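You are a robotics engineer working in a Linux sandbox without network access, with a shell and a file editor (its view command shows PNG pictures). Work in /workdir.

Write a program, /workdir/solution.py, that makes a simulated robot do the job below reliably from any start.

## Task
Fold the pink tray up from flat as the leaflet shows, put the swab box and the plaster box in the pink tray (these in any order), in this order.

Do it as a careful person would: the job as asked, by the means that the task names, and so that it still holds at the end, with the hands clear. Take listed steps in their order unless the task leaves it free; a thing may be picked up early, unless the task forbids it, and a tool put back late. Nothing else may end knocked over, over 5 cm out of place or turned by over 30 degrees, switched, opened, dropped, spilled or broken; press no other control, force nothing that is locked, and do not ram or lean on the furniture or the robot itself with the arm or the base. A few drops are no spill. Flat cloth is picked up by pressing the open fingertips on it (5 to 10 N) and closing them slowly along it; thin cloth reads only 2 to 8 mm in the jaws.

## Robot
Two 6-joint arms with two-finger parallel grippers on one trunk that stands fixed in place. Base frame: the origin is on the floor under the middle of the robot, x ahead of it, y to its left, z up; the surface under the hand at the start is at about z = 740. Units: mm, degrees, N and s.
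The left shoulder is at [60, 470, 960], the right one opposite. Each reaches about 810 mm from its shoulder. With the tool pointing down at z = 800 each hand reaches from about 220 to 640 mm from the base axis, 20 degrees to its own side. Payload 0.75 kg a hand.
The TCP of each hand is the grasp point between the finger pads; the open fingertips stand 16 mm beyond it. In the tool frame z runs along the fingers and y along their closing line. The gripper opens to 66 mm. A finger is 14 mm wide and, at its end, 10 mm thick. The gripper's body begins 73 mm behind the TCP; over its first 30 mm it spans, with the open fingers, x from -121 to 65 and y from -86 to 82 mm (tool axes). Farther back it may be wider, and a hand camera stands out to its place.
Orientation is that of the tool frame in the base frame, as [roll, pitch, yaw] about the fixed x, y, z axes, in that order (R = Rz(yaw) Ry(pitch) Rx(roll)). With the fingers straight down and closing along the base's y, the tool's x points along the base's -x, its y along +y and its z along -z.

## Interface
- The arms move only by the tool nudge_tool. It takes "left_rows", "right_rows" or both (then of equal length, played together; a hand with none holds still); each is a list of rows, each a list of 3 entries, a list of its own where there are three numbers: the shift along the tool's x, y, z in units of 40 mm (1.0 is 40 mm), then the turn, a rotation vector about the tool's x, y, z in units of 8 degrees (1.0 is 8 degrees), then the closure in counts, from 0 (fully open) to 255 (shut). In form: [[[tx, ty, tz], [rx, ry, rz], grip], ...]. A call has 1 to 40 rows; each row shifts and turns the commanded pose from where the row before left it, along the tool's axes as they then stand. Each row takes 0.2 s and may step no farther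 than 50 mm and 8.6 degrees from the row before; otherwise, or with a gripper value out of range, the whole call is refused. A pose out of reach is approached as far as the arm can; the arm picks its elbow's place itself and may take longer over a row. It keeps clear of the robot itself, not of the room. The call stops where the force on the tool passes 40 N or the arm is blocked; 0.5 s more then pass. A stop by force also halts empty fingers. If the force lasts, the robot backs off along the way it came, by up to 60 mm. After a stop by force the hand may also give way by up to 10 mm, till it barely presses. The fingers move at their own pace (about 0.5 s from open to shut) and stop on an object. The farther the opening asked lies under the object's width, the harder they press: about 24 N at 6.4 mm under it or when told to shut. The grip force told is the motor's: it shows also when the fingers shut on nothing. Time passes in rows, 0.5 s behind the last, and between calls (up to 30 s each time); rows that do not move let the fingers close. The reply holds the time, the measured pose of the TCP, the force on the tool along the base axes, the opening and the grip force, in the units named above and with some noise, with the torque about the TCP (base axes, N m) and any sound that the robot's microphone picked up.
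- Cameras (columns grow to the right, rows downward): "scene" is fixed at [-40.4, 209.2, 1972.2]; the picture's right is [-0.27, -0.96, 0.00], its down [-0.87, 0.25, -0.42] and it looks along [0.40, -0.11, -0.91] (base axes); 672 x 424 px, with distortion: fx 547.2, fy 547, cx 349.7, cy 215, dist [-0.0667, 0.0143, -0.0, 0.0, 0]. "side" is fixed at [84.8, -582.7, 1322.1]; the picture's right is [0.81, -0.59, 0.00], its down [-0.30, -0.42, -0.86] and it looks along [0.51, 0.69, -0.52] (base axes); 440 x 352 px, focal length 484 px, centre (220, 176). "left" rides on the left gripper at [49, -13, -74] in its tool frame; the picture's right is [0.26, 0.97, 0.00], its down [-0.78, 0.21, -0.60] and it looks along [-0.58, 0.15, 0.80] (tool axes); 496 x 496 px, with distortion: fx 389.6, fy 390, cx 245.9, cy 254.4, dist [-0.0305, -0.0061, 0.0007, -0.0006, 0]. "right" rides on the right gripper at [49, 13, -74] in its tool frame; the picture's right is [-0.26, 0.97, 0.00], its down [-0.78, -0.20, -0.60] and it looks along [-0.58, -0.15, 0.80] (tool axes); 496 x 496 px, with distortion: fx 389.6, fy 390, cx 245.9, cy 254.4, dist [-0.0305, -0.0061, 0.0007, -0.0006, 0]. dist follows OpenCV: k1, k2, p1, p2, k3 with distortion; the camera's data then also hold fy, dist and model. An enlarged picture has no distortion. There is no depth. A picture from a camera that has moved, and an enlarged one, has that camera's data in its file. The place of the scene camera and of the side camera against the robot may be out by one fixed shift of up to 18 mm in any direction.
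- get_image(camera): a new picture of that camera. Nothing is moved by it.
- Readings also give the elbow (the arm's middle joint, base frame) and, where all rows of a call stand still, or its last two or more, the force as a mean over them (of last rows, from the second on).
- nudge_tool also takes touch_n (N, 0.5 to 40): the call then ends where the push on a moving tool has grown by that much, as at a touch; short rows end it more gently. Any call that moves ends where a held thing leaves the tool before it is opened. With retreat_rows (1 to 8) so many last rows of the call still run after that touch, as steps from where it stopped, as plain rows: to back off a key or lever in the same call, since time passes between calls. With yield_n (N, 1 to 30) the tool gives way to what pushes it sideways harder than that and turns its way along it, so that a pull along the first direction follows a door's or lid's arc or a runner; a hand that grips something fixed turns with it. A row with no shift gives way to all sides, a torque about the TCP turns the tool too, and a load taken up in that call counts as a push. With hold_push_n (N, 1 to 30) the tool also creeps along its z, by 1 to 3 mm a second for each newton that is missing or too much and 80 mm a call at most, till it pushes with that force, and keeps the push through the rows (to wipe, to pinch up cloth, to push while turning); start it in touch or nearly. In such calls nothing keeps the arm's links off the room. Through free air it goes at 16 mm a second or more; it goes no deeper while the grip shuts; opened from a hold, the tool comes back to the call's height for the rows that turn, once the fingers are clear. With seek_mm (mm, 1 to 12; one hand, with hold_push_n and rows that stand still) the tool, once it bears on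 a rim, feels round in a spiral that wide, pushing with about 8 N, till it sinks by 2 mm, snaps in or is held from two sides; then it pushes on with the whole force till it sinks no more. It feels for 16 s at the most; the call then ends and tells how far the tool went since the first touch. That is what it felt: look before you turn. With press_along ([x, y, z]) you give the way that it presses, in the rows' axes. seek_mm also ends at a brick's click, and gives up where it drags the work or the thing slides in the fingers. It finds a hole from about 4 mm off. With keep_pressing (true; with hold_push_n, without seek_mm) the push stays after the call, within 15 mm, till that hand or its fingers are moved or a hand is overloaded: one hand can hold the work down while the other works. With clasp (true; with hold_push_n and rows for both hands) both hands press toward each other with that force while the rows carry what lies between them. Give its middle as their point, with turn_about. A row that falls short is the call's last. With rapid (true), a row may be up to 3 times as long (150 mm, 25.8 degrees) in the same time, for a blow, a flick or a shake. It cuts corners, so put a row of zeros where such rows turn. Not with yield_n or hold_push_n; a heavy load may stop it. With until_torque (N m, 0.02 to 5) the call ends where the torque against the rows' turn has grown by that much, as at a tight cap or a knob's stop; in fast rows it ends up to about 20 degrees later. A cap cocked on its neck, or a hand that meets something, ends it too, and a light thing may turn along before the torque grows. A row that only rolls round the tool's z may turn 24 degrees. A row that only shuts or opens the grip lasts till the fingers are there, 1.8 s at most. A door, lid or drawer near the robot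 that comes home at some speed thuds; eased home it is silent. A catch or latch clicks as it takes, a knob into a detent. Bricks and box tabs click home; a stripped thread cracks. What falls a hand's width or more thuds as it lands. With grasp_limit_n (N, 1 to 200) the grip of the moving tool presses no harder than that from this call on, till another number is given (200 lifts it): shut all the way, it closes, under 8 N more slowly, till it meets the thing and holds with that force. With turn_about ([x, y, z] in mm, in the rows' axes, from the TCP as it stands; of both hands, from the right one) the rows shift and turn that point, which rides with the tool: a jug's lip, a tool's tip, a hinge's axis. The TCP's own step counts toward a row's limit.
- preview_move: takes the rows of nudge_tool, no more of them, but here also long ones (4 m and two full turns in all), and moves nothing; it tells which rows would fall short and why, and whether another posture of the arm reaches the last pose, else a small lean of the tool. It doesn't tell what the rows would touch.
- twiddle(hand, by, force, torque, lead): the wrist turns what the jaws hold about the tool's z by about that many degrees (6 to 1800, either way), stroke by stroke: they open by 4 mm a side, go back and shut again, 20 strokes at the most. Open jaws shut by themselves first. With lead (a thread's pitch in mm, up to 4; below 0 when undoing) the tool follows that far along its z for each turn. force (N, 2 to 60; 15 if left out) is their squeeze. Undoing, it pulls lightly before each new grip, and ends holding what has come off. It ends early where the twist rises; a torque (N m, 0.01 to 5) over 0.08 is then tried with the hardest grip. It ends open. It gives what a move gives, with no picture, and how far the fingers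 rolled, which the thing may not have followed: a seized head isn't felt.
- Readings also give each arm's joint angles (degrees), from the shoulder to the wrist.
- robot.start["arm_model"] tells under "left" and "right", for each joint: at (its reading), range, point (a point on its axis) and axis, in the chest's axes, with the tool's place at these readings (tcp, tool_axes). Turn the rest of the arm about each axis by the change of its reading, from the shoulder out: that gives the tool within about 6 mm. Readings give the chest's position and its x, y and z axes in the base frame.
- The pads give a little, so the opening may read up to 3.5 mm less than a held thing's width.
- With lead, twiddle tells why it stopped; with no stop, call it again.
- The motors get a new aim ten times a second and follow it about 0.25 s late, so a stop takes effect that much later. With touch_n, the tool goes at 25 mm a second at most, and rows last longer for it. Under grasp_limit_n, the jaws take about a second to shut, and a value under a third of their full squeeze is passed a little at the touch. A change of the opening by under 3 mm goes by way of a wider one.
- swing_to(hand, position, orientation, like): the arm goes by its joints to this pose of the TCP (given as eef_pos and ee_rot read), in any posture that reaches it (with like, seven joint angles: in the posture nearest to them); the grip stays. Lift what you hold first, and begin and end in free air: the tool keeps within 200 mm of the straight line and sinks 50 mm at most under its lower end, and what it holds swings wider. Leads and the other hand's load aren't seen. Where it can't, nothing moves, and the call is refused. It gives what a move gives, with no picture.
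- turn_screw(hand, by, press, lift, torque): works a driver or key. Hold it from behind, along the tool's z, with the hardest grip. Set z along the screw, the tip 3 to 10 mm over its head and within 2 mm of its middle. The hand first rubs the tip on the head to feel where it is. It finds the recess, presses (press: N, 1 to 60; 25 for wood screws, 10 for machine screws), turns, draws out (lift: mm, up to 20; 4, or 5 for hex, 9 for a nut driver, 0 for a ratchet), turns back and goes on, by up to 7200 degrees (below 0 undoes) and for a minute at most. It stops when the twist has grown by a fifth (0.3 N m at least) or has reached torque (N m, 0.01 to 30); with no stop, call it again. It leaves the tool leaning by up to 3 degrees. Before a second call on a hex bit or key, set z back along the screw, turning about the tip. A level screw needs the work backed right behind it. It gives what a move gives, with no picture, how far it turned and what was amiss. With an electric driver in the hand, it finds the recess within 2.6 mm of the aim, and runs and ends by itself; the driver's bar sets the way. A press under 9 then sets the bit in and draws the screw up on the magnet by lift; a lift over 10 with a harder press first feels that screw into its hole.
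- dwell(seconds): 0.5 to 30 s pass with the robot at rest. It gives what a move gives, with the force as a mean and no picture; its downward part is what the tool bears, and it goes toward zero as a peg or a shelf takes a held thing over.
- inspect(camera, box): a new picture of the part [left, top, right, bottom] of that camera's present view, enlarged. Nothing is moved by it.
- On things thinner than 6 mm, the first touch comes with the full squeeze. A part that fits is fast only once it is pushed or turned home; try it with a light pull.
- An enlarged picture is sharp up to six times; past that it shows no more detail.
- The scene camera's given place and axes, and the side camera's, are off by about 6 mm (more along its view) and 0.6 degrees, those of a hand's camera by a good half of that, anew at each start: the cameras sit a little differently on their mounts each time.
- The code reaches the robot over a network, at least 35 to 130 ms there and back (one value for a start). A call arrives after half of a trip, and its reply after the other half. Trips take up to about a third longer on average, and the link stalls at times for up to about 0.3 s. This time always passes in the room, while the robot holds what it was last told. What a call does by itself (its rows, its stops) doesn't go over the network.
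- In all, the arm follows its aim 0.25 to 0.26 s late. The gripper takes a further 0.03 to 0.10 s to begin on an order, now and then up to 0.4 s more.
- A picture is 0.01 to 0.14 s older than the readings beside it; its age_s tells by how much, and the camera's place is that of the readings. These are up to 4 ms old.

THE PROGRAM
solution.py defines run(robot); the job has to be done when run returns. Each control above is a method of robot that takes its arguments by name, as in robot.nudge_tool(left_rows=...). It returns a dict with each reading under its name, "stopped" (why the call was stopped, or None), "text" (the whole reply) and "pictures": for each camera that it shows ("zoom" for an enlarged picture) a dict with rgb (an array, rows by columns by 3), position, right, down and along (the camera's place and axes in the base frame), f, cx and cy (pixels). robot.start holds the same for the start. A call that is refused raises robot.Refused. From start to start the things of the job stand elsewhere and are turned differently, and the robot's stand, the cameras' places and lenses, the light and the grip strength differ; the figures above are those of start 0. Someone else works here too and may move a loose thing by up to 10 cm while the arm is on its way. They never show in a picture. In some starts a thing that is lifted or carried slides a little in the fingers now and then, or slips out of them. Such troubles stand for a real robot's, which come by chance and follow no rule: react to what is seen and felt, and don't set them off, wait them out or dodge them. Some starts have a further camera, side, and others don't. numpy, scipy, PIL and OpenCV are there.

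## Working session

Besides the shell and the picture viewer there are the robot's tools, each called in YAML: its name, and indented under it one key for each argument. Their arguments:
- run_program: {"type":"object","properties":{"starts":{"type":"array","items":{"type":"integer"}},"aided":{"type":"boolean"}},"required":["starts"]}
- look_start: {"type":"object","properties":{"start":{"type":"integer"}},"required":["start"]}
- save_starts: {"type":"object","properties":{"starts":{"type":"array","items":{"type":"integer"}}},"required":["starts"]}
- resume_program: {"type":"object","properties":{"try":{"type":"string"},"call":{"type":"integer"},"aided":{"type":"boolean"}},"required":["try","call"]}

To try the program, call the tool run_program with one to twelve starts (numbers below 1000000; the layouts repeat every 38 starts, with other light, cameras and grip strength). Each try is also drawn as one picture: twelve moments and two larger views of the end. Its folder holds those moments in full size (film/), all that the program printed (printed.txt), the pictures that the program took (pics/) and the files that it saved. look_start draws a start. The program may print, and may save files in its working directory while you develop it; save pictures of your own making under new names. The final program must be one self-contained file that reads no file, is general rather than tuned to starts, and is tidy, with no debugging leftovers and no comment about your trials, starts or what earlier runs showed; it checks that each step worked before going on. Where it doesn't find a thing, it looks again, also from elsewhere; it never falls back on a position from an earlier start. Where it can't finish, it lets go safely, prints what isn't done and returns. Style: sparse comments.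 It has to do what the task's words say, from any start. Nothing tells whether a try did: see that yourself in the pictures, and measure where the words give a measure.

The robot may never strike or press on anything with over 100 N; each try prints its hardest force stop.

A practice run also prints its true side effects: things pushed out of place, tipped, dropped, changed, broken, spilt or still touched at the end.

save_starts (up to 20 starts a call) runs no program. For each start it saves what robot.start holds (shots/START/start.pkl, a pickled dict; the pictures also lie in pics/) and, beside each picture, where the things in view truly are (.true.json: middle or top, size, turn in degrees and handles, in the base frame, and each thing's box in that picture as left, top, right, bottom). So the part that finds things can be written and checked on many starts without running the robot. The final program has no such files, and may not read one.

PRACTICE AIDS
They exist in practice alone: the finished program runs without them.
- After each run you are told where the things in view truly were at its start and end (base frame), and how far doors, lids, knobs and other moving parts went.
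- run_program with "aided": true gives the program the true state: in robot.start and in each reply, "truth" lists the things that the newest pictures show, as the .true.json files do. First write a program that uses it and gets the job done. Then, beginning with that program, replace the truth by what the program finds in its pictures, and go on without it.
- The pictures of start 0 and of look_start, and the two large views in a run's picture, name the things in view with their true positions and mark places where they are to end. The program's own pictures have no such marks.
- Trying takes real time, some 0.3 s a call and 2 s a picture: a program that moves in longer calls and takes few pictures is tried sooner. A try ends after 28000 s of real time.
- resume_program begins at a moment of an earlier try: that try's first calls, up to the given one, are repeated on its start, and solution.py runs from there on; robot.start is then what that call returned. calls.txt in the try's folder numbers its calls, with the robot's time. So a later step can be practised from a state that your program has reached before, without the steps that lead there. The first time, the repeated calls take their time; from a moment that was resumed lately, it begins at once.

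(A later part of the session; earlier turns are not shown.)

```bash
cd /workdir; diff state/src_058/c_work.py src/c_work.py; ls runs | tail -5
```

```text
3a4
> FOOT = np.array([HALF_LENGTH, 0, CARD / 2])
5,8c6,19
< # Outer wall, top and inner wall of a flap as it rolls over, the finger's reach along it and the jaws' slack.
< ROLL = np.array([(33, 50, 11, 32, 60), (58, 50, 10, 32, 60), (80, 50, 10, 32, 60), (88, 58, 10, 32, 60),
<                  (89, 80, 11, 32, 30), (89, 97, 16, 32, 12), (89, 103, 30, 33, 4), (90, 102, 45, 40, 1),
<                  (89, 100, 56, 49, 0)], float)
---
> # Place and stance of a finger that pins the blank while a box is slid off it.
> ASIDE = 70, -35, -90, 15, -8
> 
> # A flap as it rolls over: outer wall, top, inner wall; the finger's reach along it, lean, jaws' slack and push.
> ROLL = np.array([(33, 50, 11, 32, -2, 60, 0), (58, 50, 10, 32, 6, 60, 0), (80, 50, 10, 32, 10, 60, 0),
>                  (88, 58, 10, 32, 2, 60, 0), (89, 80, 11, 32, 1, 30, 0), (89, 97, 16, 32, 1, 12, 0),
>                  (89, 103, 30, 33, 1, 4, 0), (90, 102, 45, 40, 0, 1, 0), (89, 100, 56, 49, 1, 0, 0)], float)
> 
> # Until one side is shut the ears stand high and would keep the top half folded, so shut fingers crease it on them.
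> SHUT = -60
> FIRST_ROLL = np.r_[[(33, 50, 11, 32, -2, SHUT, 0), (58, 50, 10, 32, 6, SHUT, 0), (80, 50, 10, 32, 14, SHUT, 0),
>                     (86, 58, 10, 32, 18, SHUT, 0), (87, 80, 10, 32, 18, SHUT, 13), (88, 100, 10, 32, 18, SHUT, 17),
>                     (88, 86, 8, 32, 3, SHUT, 4), (88, 83, 8, 32, -4, -28, 0), (88, 83, 9, 32, -4, -7, 0),
>                     (88, 84, 10, 32, -3, 14, 0)], ROLL[-4:]]
14a26,30
> def inward(tray):
>     """The tool's axis toward the tray's middle while a hand works on a flap."""
>     return np.sign(-tray.axes[:, 0] @ tray.tool(90)[:, 1]) * Y
> 
> 
17a34
>         self.unseen = np.zeros(6)
26a44
>                 for arm in sorted(self.body.arms, key=lambda arm: bool(arm.pin)):
31c49
<                 self.move()
---
>                     self.move()
95a114
>         arm.pin = arm.aim, arm.push
139c158
<         self.lift_edge(arm, edge, tool, at, self.eyes.tray[WALLS[end]], 72, preload, -2 * tray.axes[:, 0], 6.5)
---
>         self.lift_edge(arm, edge, tool, at, self.eyes.tray[WALLS[end]], 72, preload, -2 * tray.axes[:, 0], 8 + 1.5 * end)
214,222c233,246
<     def roll_flap(self, arm):
<         """One finger rolls a lifted flap over the ears and down into the tray."""
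<         tray = self.hold(self.other(arm), 40, 0, 15, -180, 24)
<         far, high = flap_edge(self.eyes.tray[FLAPS[arm.side]])
<         foot, lead = np.array([HALF_LENGTH, 0, CARD / 2]), np.sign(-tray.axes[:, 0] @ tray.tool(90)[:, 1]) * Y
< 
<         def reach(point, lean, opening, thickness=8.5, heading=90, **pace):
<             at = TIP + lead * (opening / 2 + thickness)
<             arm.line(tray.world(point), tray.tool(heading, lean), at, opening, **pace)
---
>     @staticmethod
>     def reach(arm, tray, point, lean, opening, thickness=8.5, heading=90, **pace):
>         """Places the tip of the finger that is nearer the tray's middle."""
>         arm.line(tray.world(point), tray.tool(heading, lean), TIP + inward(tray) * (opening / 2 + thickness), opening, **pace)
> 
>     def roll_along(self, arm, tray, path):
>         for before, after in zip(path, path[1:]):
>             for outer, top, inner, along, lean, slack, force in np.linspace(before, after, 5)[1:]:
>                 way, apex = outer + top + inner, FOOT + PANELS[0] * slope(outer)
>                 heel = (way > 180 - lean) * (17 if slack == SHUT else 8.5)
>                 point = apex + PANELS[1] * slope(outer + top) + (along - heel) * slope(way) + .8 * slope(way - 90)
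>                 opening = np.clip((apex - point) @ slope(-lean) + .8 + slack, 0, 66)
>                 self.reach(arm, tray, point, lean, opening, 8.5 - heel, push=-force * Z)
>             self.move('left the tool')
223a248,251
>     def roll_flap(self, arm, path):
>         """A fingertip rolls a lifted flap over the ears and down into the tray."""
>         tray, path = self.hold(self.other(arm), 44, 0, 15, -180, 24), path.copy()
>         far, high = flap_edge(self.eyes.tray[FLAPS[arm.side]])
225c253
<         arm.swing(tray(HALF_LENGTH + far + 14, 0, 85), tray.tool(72, 12), TIP + 8.5 * lead, 0)
---
>         arm.swing(tray(HALF_LENGTH + far + 14, 0, 85), tray.tool(72, 12), TIP + 8.5 * inward(tray), 0)
227,228c255,256
<         reach([HALF_LENGTH + far + 14, 0, low], 12, 0, heading=72, step=7)
<         reach([HALF_LENGTH + far - 4, 0, low], 12, 0, heading=72, step=4)
---
>         self.reach(arm, tray, [HALF_LENGTH + far + 14, 0, low], 12, 0, heading=72, step=7)
>         self.reach(arm, tray, [HALF_LENGTH + far - 4, 0, low], 12, 0, heading=72, step=4)
233,234c261,262
<             reach(HALF_LENGTH * X + edge - (12 - k) * slope(90 - lean), lean, 66 * np.clip(1.5 * k - .5, 0, 1),
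<                   heading=72 + 18 * k)
---
>             self.reach(arm, tray, HALF_LENGTH * X + edge - (12 - k) * slope(90 - lean), lean,
>                        66 * np.clip(1.5 * k - .5, 0, 1) * (path[0, 5] > 0), heading=72 + 18 * k)
236,251c264,290
<         path = ROLL.copy()
<         for stage in range(1, len(path)):
<             for outer, top, inner, along, slack in np.linspace(path[stage - 1], path[stage], 5)[1:]:
<                 way = outer + top + inner
<                 lean = np.interp(way, [90, 130], [-2, min(10, 90 - outer)])
<                 apex, past = foot + PANELS[0] * slope(outer), way > 180 - lean
<                 point = apex + PANELS[1] * slope(outer + top) + (along - 8.5 * past) * slope(way) + .8 * slope(way - 90)
<                 reach(point, lean, np.clip((apex - point) @ slope(-lean) + .8 + slack, 6, 66), 8.5 * (not past))
<             self.move('left the tool')
<             if stage == 1:
<                 # The finger sticks where it has met the card; the rest of the path has to suit that place.
<                 seen = self.eyes.flap_in_hand(arm, (55, 56, 11))
<                 outer = seen[FLAPS[arm.side][0]]
<                 finger = Frame(seen, arm.side).local(arm.point(TIP + lead * (arm.width / 2 + 8.5)))
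<                 along = np.linalg.norm((finger - foot - PANELS[0] * slope(outer) - PANELS[1] * slope(outer + 56))[::2])
<                 path[2:-1, 3] += np.clip(along - 31, -10, 4)
---
>         self.roll_along(arm, tray, path[:2])
> 
>         # The finger sticks where it has met the card; the rest of the path has to suit that place.
>         seen = self.eyes.flap_in_hand(arm, (55, 56, 11))
>         outer = seen[FLAPS[arm.side][0]]
>         if outer < 38:
>             raise Trouble('the flap does not rise with the finger')
>         finger = Frame(seen, arm.side).local(arm.point(TIP + inward(tray) * (arm.width / 2 + 8.5)))
>         along = np.linalg.norm((finger - FOOT - PANELS[0] * slope(outer) - PANELS[1] * slope(outer + 56))[::2])
>         path[2:-1, 3] += np.clip(along - 31, -10, 4)
>         self.roll_along(arm, tray, path[1:])
>         self.pinch_flap(arm, tray)
> 
>     def close_flap(self, arm):
>         """Straddles a flap that has sprung half open again and closes it between both fingers."""
>         tray, start = self.hold(self.other(arm), 50, 0, 15, -180, 26), self.eyes.tray[FLAPS[arm.side][0]]
>         at = TIP - 31 * inward(tray)
>         arc = [np.maximum(FOOT + 48 * slope(a) - 11 * Z, 3 * Z) for a in np.linspace(start, 88, 12)]
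>         arm.swing(tray(arc[0][0] + 8, 0, 90), tray.tool(90, 13), at, 62)
>         arm.line(tray.world(arc[0] + 8 * X), at=at, step=7)
>         self.move()
>         for point in arc:
>             arm.line(tray.world(point), at=at, step=4)
>         self.move()
>         self.reach(arm, tray, FOOT + [-27, 0, 47], 15, 29, 0, rows=7)
>         self.move()
>         self.roll_along(arm, tray, ROLL[-4:] * [1, 1, 1, 1, 1, 0, 0])
279,296d317
<     def open_flap(self, arm):
<         """Rolls a flap that has stayed half closed out flat again."""
<         tray = self.hold(self.other(arm), 62, 0, 16, -180, 28)
<         far, high = flap_edge(self.eyes.tray[FLAPS[arm.side]])
<         tool, u = tray.tool(90, 2), HALF_LENGTH + far - 14
<         at = corner(tool, tray.axes[:, 0]) * [0, 1, 1]
<         arm.swing(tray(u, 0, 95), tool, at, 0)
<         arm.line(tray(u, 0, max(high - 16, 10)), at=at, step=6)
<         self.move()
<         for spot in (u + 20, min(high - 12, 50)), (125, 43), (150, 30), (165, 18), (174, CARD):
<             if spot[0] > u + 15:
<                 arm.line(tray(spot[0], 0, spot[1]), at=at, step=4)
<         arm.line(push=-10 * Z, rows=3)
<         arm.wait(2)
<         self.move()
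<         arm.rise(85)
<         self.move()
< 
312,315c333,339
<         seen = fit_box(view, name, box)
<         if view.match(name, box_shape(seen)) < .4 or np.abs(seen - box).max() > 14:
<             raise Trouble(f'the {name} is not where it was')
<         return seen
---
>         seen = climb(lambda box: view.score(name, box_shape(box)), box, [12, 12, 2, 0, 0, 0])
>         if view.match(name, box_shape(seen)) > .4 and np.abs(seen - box).max() < 14:
>             return seen
>         confirmed, self.unseen = np.abs(self.unseen - box).max() < 5, box
>         if confirmed:
>             return box
>         raise Trouble(f'the {name} is not where it was')
317c341
<     def slide_box(self, name, arm, tool, goal):
---
>     def slide_box(self, name, arm, tool, goal, on_blank):
318a343,344
>         if on_blank:
>             self.hold(self.other(arm), *ASIDE[:2], 17, *ASIDE[2:])
385a412
>         self.failures = []
395a423,426
>     def distrust(self, arm, tool):
>         """A way of handling a box costs more each time that it has failed."""
>         return 12 * sum(arm is other and np.abs(tool - tried).max() < .3 for other, tried in self.failures)
> 
438a470,475
>     def crowds_holder(self, arm, point, tool):
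>         holder = self.hands.other(arm)
>         tray = Frame(self.eyes.tray, holder.side)
>         held = holder.outline(tray(*ASIDE[:2], 0), tray.tool(*ASIDE[2:]))
>         return np.linalg.norm(held - arm.outline(point, tool)[:, None], axis=2).min() < 75
> 
440a478
>         on_blank = self.eyes.tray[3:].max() < 45 and self.room(box, self.eyes.tray) < -4
450c488,490
<                         ways.append((cost + sum(self.eyes.risk(top, tool) for top in tops), arm, tool, goal))
---
>                         cost += sum(self.eyes.risk(top, tool) for top in tops) + self.distrust(arm, tool)
>                         if not (on_blank and any(self.crowds_holder(arm, top, tool) for top in tops)):
>                             ways.append((cost, arm, tool, goal))
453c493,495
<             self.attempt(self.hands.slide_box, name, *min(ways, key=lambda way: way[0])[1:])
---
>             _, arm, tool, goal = min(ways, key=lambda way: way[0])
>             if self.attempt(self.hands.slide_box, name, arm, tool, goal, on_blank):
>                 self.failures.append((arm, tool))
496c538
<         preloads = itertools.cycle((6, 3, 9, 5, 8, 1) if end > 0 else (10, 13, 8, 11, 6))
---
>         preloads = itertools.cycle((4, 6, 3, 8, 5, 1) if end > 0 else (12, 10, 13, 8, 11, 6))
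522c564
<         ears, opened = [EARS[end, side] for end in SIGNS], False
---
>         ears = [EARS[end, side] for end in SIGNS]
526c568
<         for _ in range(14):
---
>         for _ in range(12):
535,536c577,578
<             elif angles.sum() > 95 and not opened:
<                 self.stroke(self.hands.open_flap, arm, **look)
---
>             elif angles[2] > 28:
>                 self.stroke(self.hands.close_flap, arm, **look)
540,541c582
<                 self.stroke(self.hands.roll_flap, arm, **look)
<             opened = not closed and angles.sum() > 95 and not opened
---
>                 self.stroke(self.hands.roll_flap, arm, ROLL if self.eyes.locked else FIRST_ROLL, **look)
569c610
<         for side in 1, -1:
---
>         for side in self.lifter.side, -self.lifter.side:
597c638
<                     yield cost, arm, way, lean, slot
---
>                     yield cost + self.distrust(arm, poses[0][1]), arm, way, lean, slot
614,615c655,658
<             if self.attempt(self.hands.pack, *best[1:]):
<                 self.eyes.fallen.add(best[1])
---
>             _, name, arm, *grasp = best
>             if self.attempt(self.hands.pack, name, arm, *grasp):
>                 self.eyes.fallen.add(name)
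>                 self.failures.append((arm, self.hands.grasp_poses(self.eyes.boxes[name], *grasp)[0][1]))
060_start28
060_start29
060_start6
060_start7
060_start9
```

```bash
cd /workdir && for r in 057 058 060; do for d in runs/${r}_start*; do echo "== $d $(grep '^bench' $d/log.txt | cut -c1-40)"; grep -A1 -E 'fold_wall|straighten' $d/log.txt | grep -vE '^--' | cut -c1-150 | sed -E 's/^ +see \[[^]]*\] d\[[^]]*\] /      /' | paste - - | cut -c1-200 | head -5; done; done
```

```text
== runs/057_start2 bench [376 -12 -90] right shift [-2 -2 8
137-144 t272 fold_wall right -1 168  FW^157 LFE^0 RFE^0	      true[83 0 -33 -33 0 0 0 0 0 0 1 0]  m0.98 
162-169 t346 fold_wall right 1 178  	      true[83 1 -32 -33 0 0 0 0 0 0 1 0]  m0.97 
186-193 t425 fold_wall right 1 178  BW^152 LBE^0 RBE^0	      true[83 80 -32 -32 -21 -21 0 0 0 0 1 0]  m0.97 
238-243 t627 straighten right  FW^92 BW^92	      true[83 81 83 90 87 89 0 0 0 0 0 0]  m0.98 
== runs/057_start22 bench [394 30 -90] left shift [-1 -1 5]
112-119 t245 fold_wall left -1 168  FW^158 LFE^0 RFE^0	      true[83 0 -33 -33 0 0 0 0 0 0 0 0]  m0.99 
135-142 t326 fold_wall left 1 178  BW^150 LBE^0 RBE^1	      true[83 79 -32 -33 -14 -14 0 0 0 0 0 0] 2:-5 4:+5 m0.97 
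185-190 t525 straighten left  FW^92 BW^92	      true[83 80 87 86 87 90 0 0 0 0 0 0]  m0.99 
== runs/057_start3 bench [376 62 -90] left shift [0 -0 -1]
108-115 t237 fold_wall left -1 168  FW^156 LFE^1 RFE^0	      true[83 0 -33 -33 1 0 0 1 0 0 0 0]  m0.98 
131-138 t317 fold_wall left 1 178  BW^153 LBE^1 RBE^0	      true[83 82 -32 -33 -29 -29 0 1 0 0 0 0]  m0.97 
183-188 t521 straighten left  FW^92 BW^92	      true[82 82 92 88 86 88 0 1 0 0 0 0]  m0.97 
== runs/057_start30 bench [380 20 -90] left shift [0 0 0]
114-121 t243 fold_wall left -1 168  FW^156 LFE^-0 RFE^1	      true[83 0 -33 -33 0 1 0 -0 -0 0 1 0]  m0.99 
137-144 t321 fold_wall left 1 178  BW^151 LBE^0 RBE^1	      true[83 79 -32 -33 -17 -17 0 -0 -0 0 1 0]  m0.97 
189-194 t522 straighten left  FW^92 BW^92	      true[83 80 91 87 91 92 0 0 -0 0 1 0]  m0.98 
== runs/057_start4 bench [363 24 -90] left shift [-2 -3 17]
159-166 t332 fold_wall left -1 168  FW^157 LFE^-0 RFE^0	      true[83 1 -33 -33 0 0 0 1 0 0 1 0]  m0.98 
207-214 t485 fold_wall left 1 178  BW^152 LBE^0 RBE^1	      true[83 80 -32 -32 -19 -19 0 1 0 0 1 0]  m0.99 
259-264 t692 straighten left  FW^92 BW^92	      true[83 80 90 88 90 90 0 0 0 0 0 0]  m0.98 
== runs/057_start9 bench [394 -80 -90] right shift [-4 -1 1
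104-111 t238 fold_wall right -1 168  FW^157 LFE^0 RFE^0	      true[83 0 -33 -33 0 0 0 0 0 0 0 0]  m0.98 
127-134 t318 fold_wall right 1 178  BW^152 LBE^0 RBE^0	      true[83 81 -32 -32 -23 -23 0 0 0 0 0 0]  m0.97 
179-184 t525 straighten right  FW^92 BW^92	      true[83 81 80 92 86 90 0 0 0 0 0 0]  m0.97 
== runs/058_start11 bench [390 108 -90] left shift [0 0 -1]
114-121 t259 fold_wall left -1 168  FW^156 LFE^0 RFE^0	      true[83 0 -33 -33 0 0 0 0 0 0 0 0]  m0.98 
137-144 t340 fold_wall left 1 178  BW^152 LBE^0 RBE^1	      true[83 81 -33 -33 -26 -25 0 0 0 0 0 0]  m0.98 
189-194 t548 straighten left  FW^92 BW^92	      true[83 81 91 86 91 91 0 0 -0 0 0 0]  m0.98 
== runs/058_start15 bench [386 -26 -90] right shift [1 -1 -6
138-145 t279 fold_wall right -1 168  FW^155 LFE^0 RFE^0	      true[83 0 -32 -32 0 0 0 1 0 0 0 0]  m0.98 
161-168 t357 fold_wall right 1 178  BW^151 LBE^0 RBE^0	      true[83 79 -32 -31 -17 -17 0 1 -0 0 0 0]  m0.97 
213-218 t560 straighten right  FW^92 BW^92	      true[81 80 84 90 88 90 0 0 -0 0 0 0]  m0.98 
== runs/058_start2 bench [375 -11 -90] right shift [-3 -2 1
150-157 t304 fold_wall right -1 168  FW^156 LFE^0 RFE^0	      true[83 0 -33 -33 0 0 0 0 0 0 1 0]  m0.98 
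173-180 t382 fold_wall right 1 178  BW^149 LBE^0 RBE^0	      true[83 79 -33 -32 -12 -12 1 0 0 0 0 0]  m0.98 
224-229 t582 straighten right  FW^92 BW^92	      true[82 79 84 88 88 88 0 0 0 0 0 0]  m0.97 
== runs/058_start28 bench [369 -32 -90] right shift [1 -1 -2
227-234 t427 fold_wall right -1 168  FW^156 LFE^0 RFE^-0	      true[83 0 -33 -33 0 0 0 1 0 0 0 0]  m0.99 
264-271 t541 fold_wall right 1 178  BW^152 LBE^0 RBE^0	      true[83 80 -32 -32 -19 -19 0 0 0 0 0 0]  m0.98 
316-321 t743 straighten right  FW^92 BW^92	      true[83 80 86 90 91 90 0 0 0 0 0 0]  m0.99 
== runs/058_start29 bench [385 43 -90] left shift [2 2 -9]
== runs/058_start3 bench [376 62 -90] left shift [0 -0 -1]
109-116 t246 fold_wall left -1 168  FW^158 LFE^-0 RFE^0	      true[83 0 -33 -33 0 0 0 0 0 0 0 0]  m0.98 
132-139 t325 fold_wall left 1 178  BW^153 LBE^0 RBE^1	      true[83 82 -32 -33 -26 -26 0 0 0 0 0 0]  m0.97 
184-189 t529 straighten left  FW^92 BW^92	      true[83 81 91 86 90 89 0 0 0 0 0 0]  m0.97 
== runs/058_start31 bench [400 92 -90] left shift [1 1 -4]
93-100 t218 fold_wall left -1 168  FW^155 LFE^-0 RFE^0	      true[83 1 -33 -33 0 0 0 0 0 0 1 0]  m0.98 
116-123 t300 fold_wall left 1 178  BW^152 LBE^0 RBE^0	      true[83 81 -32 -32 -25 -24 0 0 0 0 1 0]  m0.97 
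168-173 t509 straighten left  FW^92 BW^92	      true[82 81 92 88 88 88 0 0 0 0 1 0]  m0.98 
== runs/058_start6 bench [374 -31 -90] right shift [1 -1 -5
160-167 t309 fold_wall right -1 168  BW^158 LBE^1 RBE^0	      true[0 83 1 0 -34 -34 0 1 0 0 -0 -0] 0:+83 1:-83 2:-33 3:-35 4:+34 5:+34 m0.98 
fold_wall: a move was cut short (stopped in row 4 (left hand): the force on the tool passed its limit at 40 N (the readings are from after the stop); 	197-206 t430 fold_wall right 1 178 FAILED FW^151 
      true[81 83 -17 -17 -32 -32 0 0 0 0 -0 -0] 0:-14 1:+22 2:-9 3:-13 4:+39 5:+37 m0.73 	
== runs/060_start1 bench [393 -17 -90] right shift [-1 -3 7
134-141 t316 fold_wall right -1 168  FW^158 LFE^0 RFE^-0	      true[83 1 -34 -34 0 0 0 0 0 0 0 0]  m0.99 
157-164 t400 fold_wall right 1 178  BW^150 LBE^1 RBE^0	      true[83 80 -33 -33 -17 -17 0 0 0 0 0 0]  m0.99 
209-214 t609 straighten right  FW^92 BW^92	      true[84 80 90 92 91 91 0 0 0 0 0 0]  m0.99 
== runs/060_start10 bench [390 69 -90] left shift [0 0 0]
91-98 t288 fold_wall left -1 168  FW^161 LFE^0 RFE^0	      true[83 0 -34 -34 0 0 0 0 0 0 1 0]  m0.98 
149-158 t448 fold_wall left 1 178  BW^152 LBE^0 RBE^1	      true[83 81 -33 -34 -23 -23 0 -0 -0 0 1 0]  m0.97 
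203-208 t654 straighten left  FW^92 BW^92	      true[84 81 90 88 91 88 -0 0 0 0 1 0]  m0.97 
== runs/060_start2 bench [375 -11 -90] right shift [-3 -2 1
161-170 t330 fold_wall right -1 168  FW^156 LFE^0 RFE^-0	      true[83 0 -32 -33 0 0 0 0 0 0 1 0]  m0.98 
186-193 t411 fold_wall right 1 178  BW^152 LBE^0 RBE^0	      true[83 80 -33 -32 -19 -19 1 0 0 0 0 0]  m0.98 
238-243 t617 straighten right  FW^92 BW^92	      true[82 80 84 90 88 91 0 0 0 0 0 0]  m0.98 
== runs/060_start28 bench [369 -32 -90] right shift [1 -1 -2
161-170 t330 fold_wall right -1 168  FW^157 LFE^0 RFE^0	      true[83 0 -33 -33 0 0 0 0 0 0 0 0]  m0.99 
188-195 t412 fold_wall right 1 178  BW^149 LBE^0 RBE^0	      true[83 79 -32 -31 -13 -13 0 0 0 0 -0 -0]  m0.98 
240-245 t615 straighten right  FW^92 BW^92	      true[83 79 84 90 87 91 0 0 -0 0 0 -0]  m0.99 
== runs/060_start29 bench [385 44 -90] left shift [2 2 -10]
fold_wall: a move was cut short (stopped in row 13 (left hand): the force on the tool passed its limit at 44 N (the readings are from after the stop);	160-170 t377 fold_wall left -1 168 FAILED FW^150 
      true[82 1 -20 -20 1 0 0 -0 0 1 1 0]  m0.98 	237-244 t562 fold_wall left 1 178  BW^149 LBE^1 RBE^0
      true[82 79 -20 -20 -13 -13 0 -0 0 0 0 0]  m0.98 	249-256 t604 fold_wall left 1 187  BW^156 LBE^-13 RBE^-13
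      true[82 87 -20 -20 -33 -33 0 -0 0 0 0 0]  m0.98 	300-305 t813 straighten left  FW^92 BW^92
      true[83 88 89 86 92 89 0 0 0 0 0 0]  m0.98 	
== runs/060_start6 bench [374 -31 -90] right shift [1 -1 -5
171-178 t368 fold_wall right -1 168  BW^158 LBE^0 RBE^0	      true[0 83 0 0 -34 -34 0 1 0 0 0 0] 0:+82 1:-83 2:-33 3:-34 4:+34 5:+34 m0.98 
194-201 t449 fold_wall right 1 178  FW^152 LFE^0 RFE^0	      true[80 83 -19 -19 -33 -33 0 1 0 0 0 0] 2:-13 3:-14 4:+16 5:+14 m0.98 
245-250 t655 straighten right  FW^92 BW^92	      true[80 83 89 88 91 87 0 0 0 0 0 0] 4:-7 5:+4 m0.98 
== runs/060_start7 bench [385 -37 -90] right shift [-2 -0 1
156-164 t327 fold_wall right -1 168  FW^156 LFE^0 RFE^0	      true[83 1 -33 -33 0 1 0 1 0 0 0 0]  m0.99 
180-189 t412 fold_wall right 1 178  BW^149 LBE^0 RBE^0	      true[83 79 -31 -31 -12 -12 0 0 0 1 -0 -0] 5:+4 m0.97 
233-238 t617 straighten right  FW^92 BW^92	      true[83 79 88 90 90 92 0 0 0 0 0 -0]  m0.99 
== runs/060_start9 bench [394 -75 -90] right shift [-4 -1 1
110-117 t260 fold_wall right -1 168  FW^158 LFE^0 RFE^0	      true[83 0 -34 -34 0 0 0 0 0 0 0 0]  m0.98 
133-140 t341 fold_wall right 1 178  BW^152 LBE^0 RBE^0	      true[83 81 -33 -33 -23 -23 0 0 0 0 0 -0]  m0.97 
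192-197 t579 straighten right  FW^92 BW^92	      true[84 81 89 91 88 90 0 0 0 0 0 -0]  m0.97 
```

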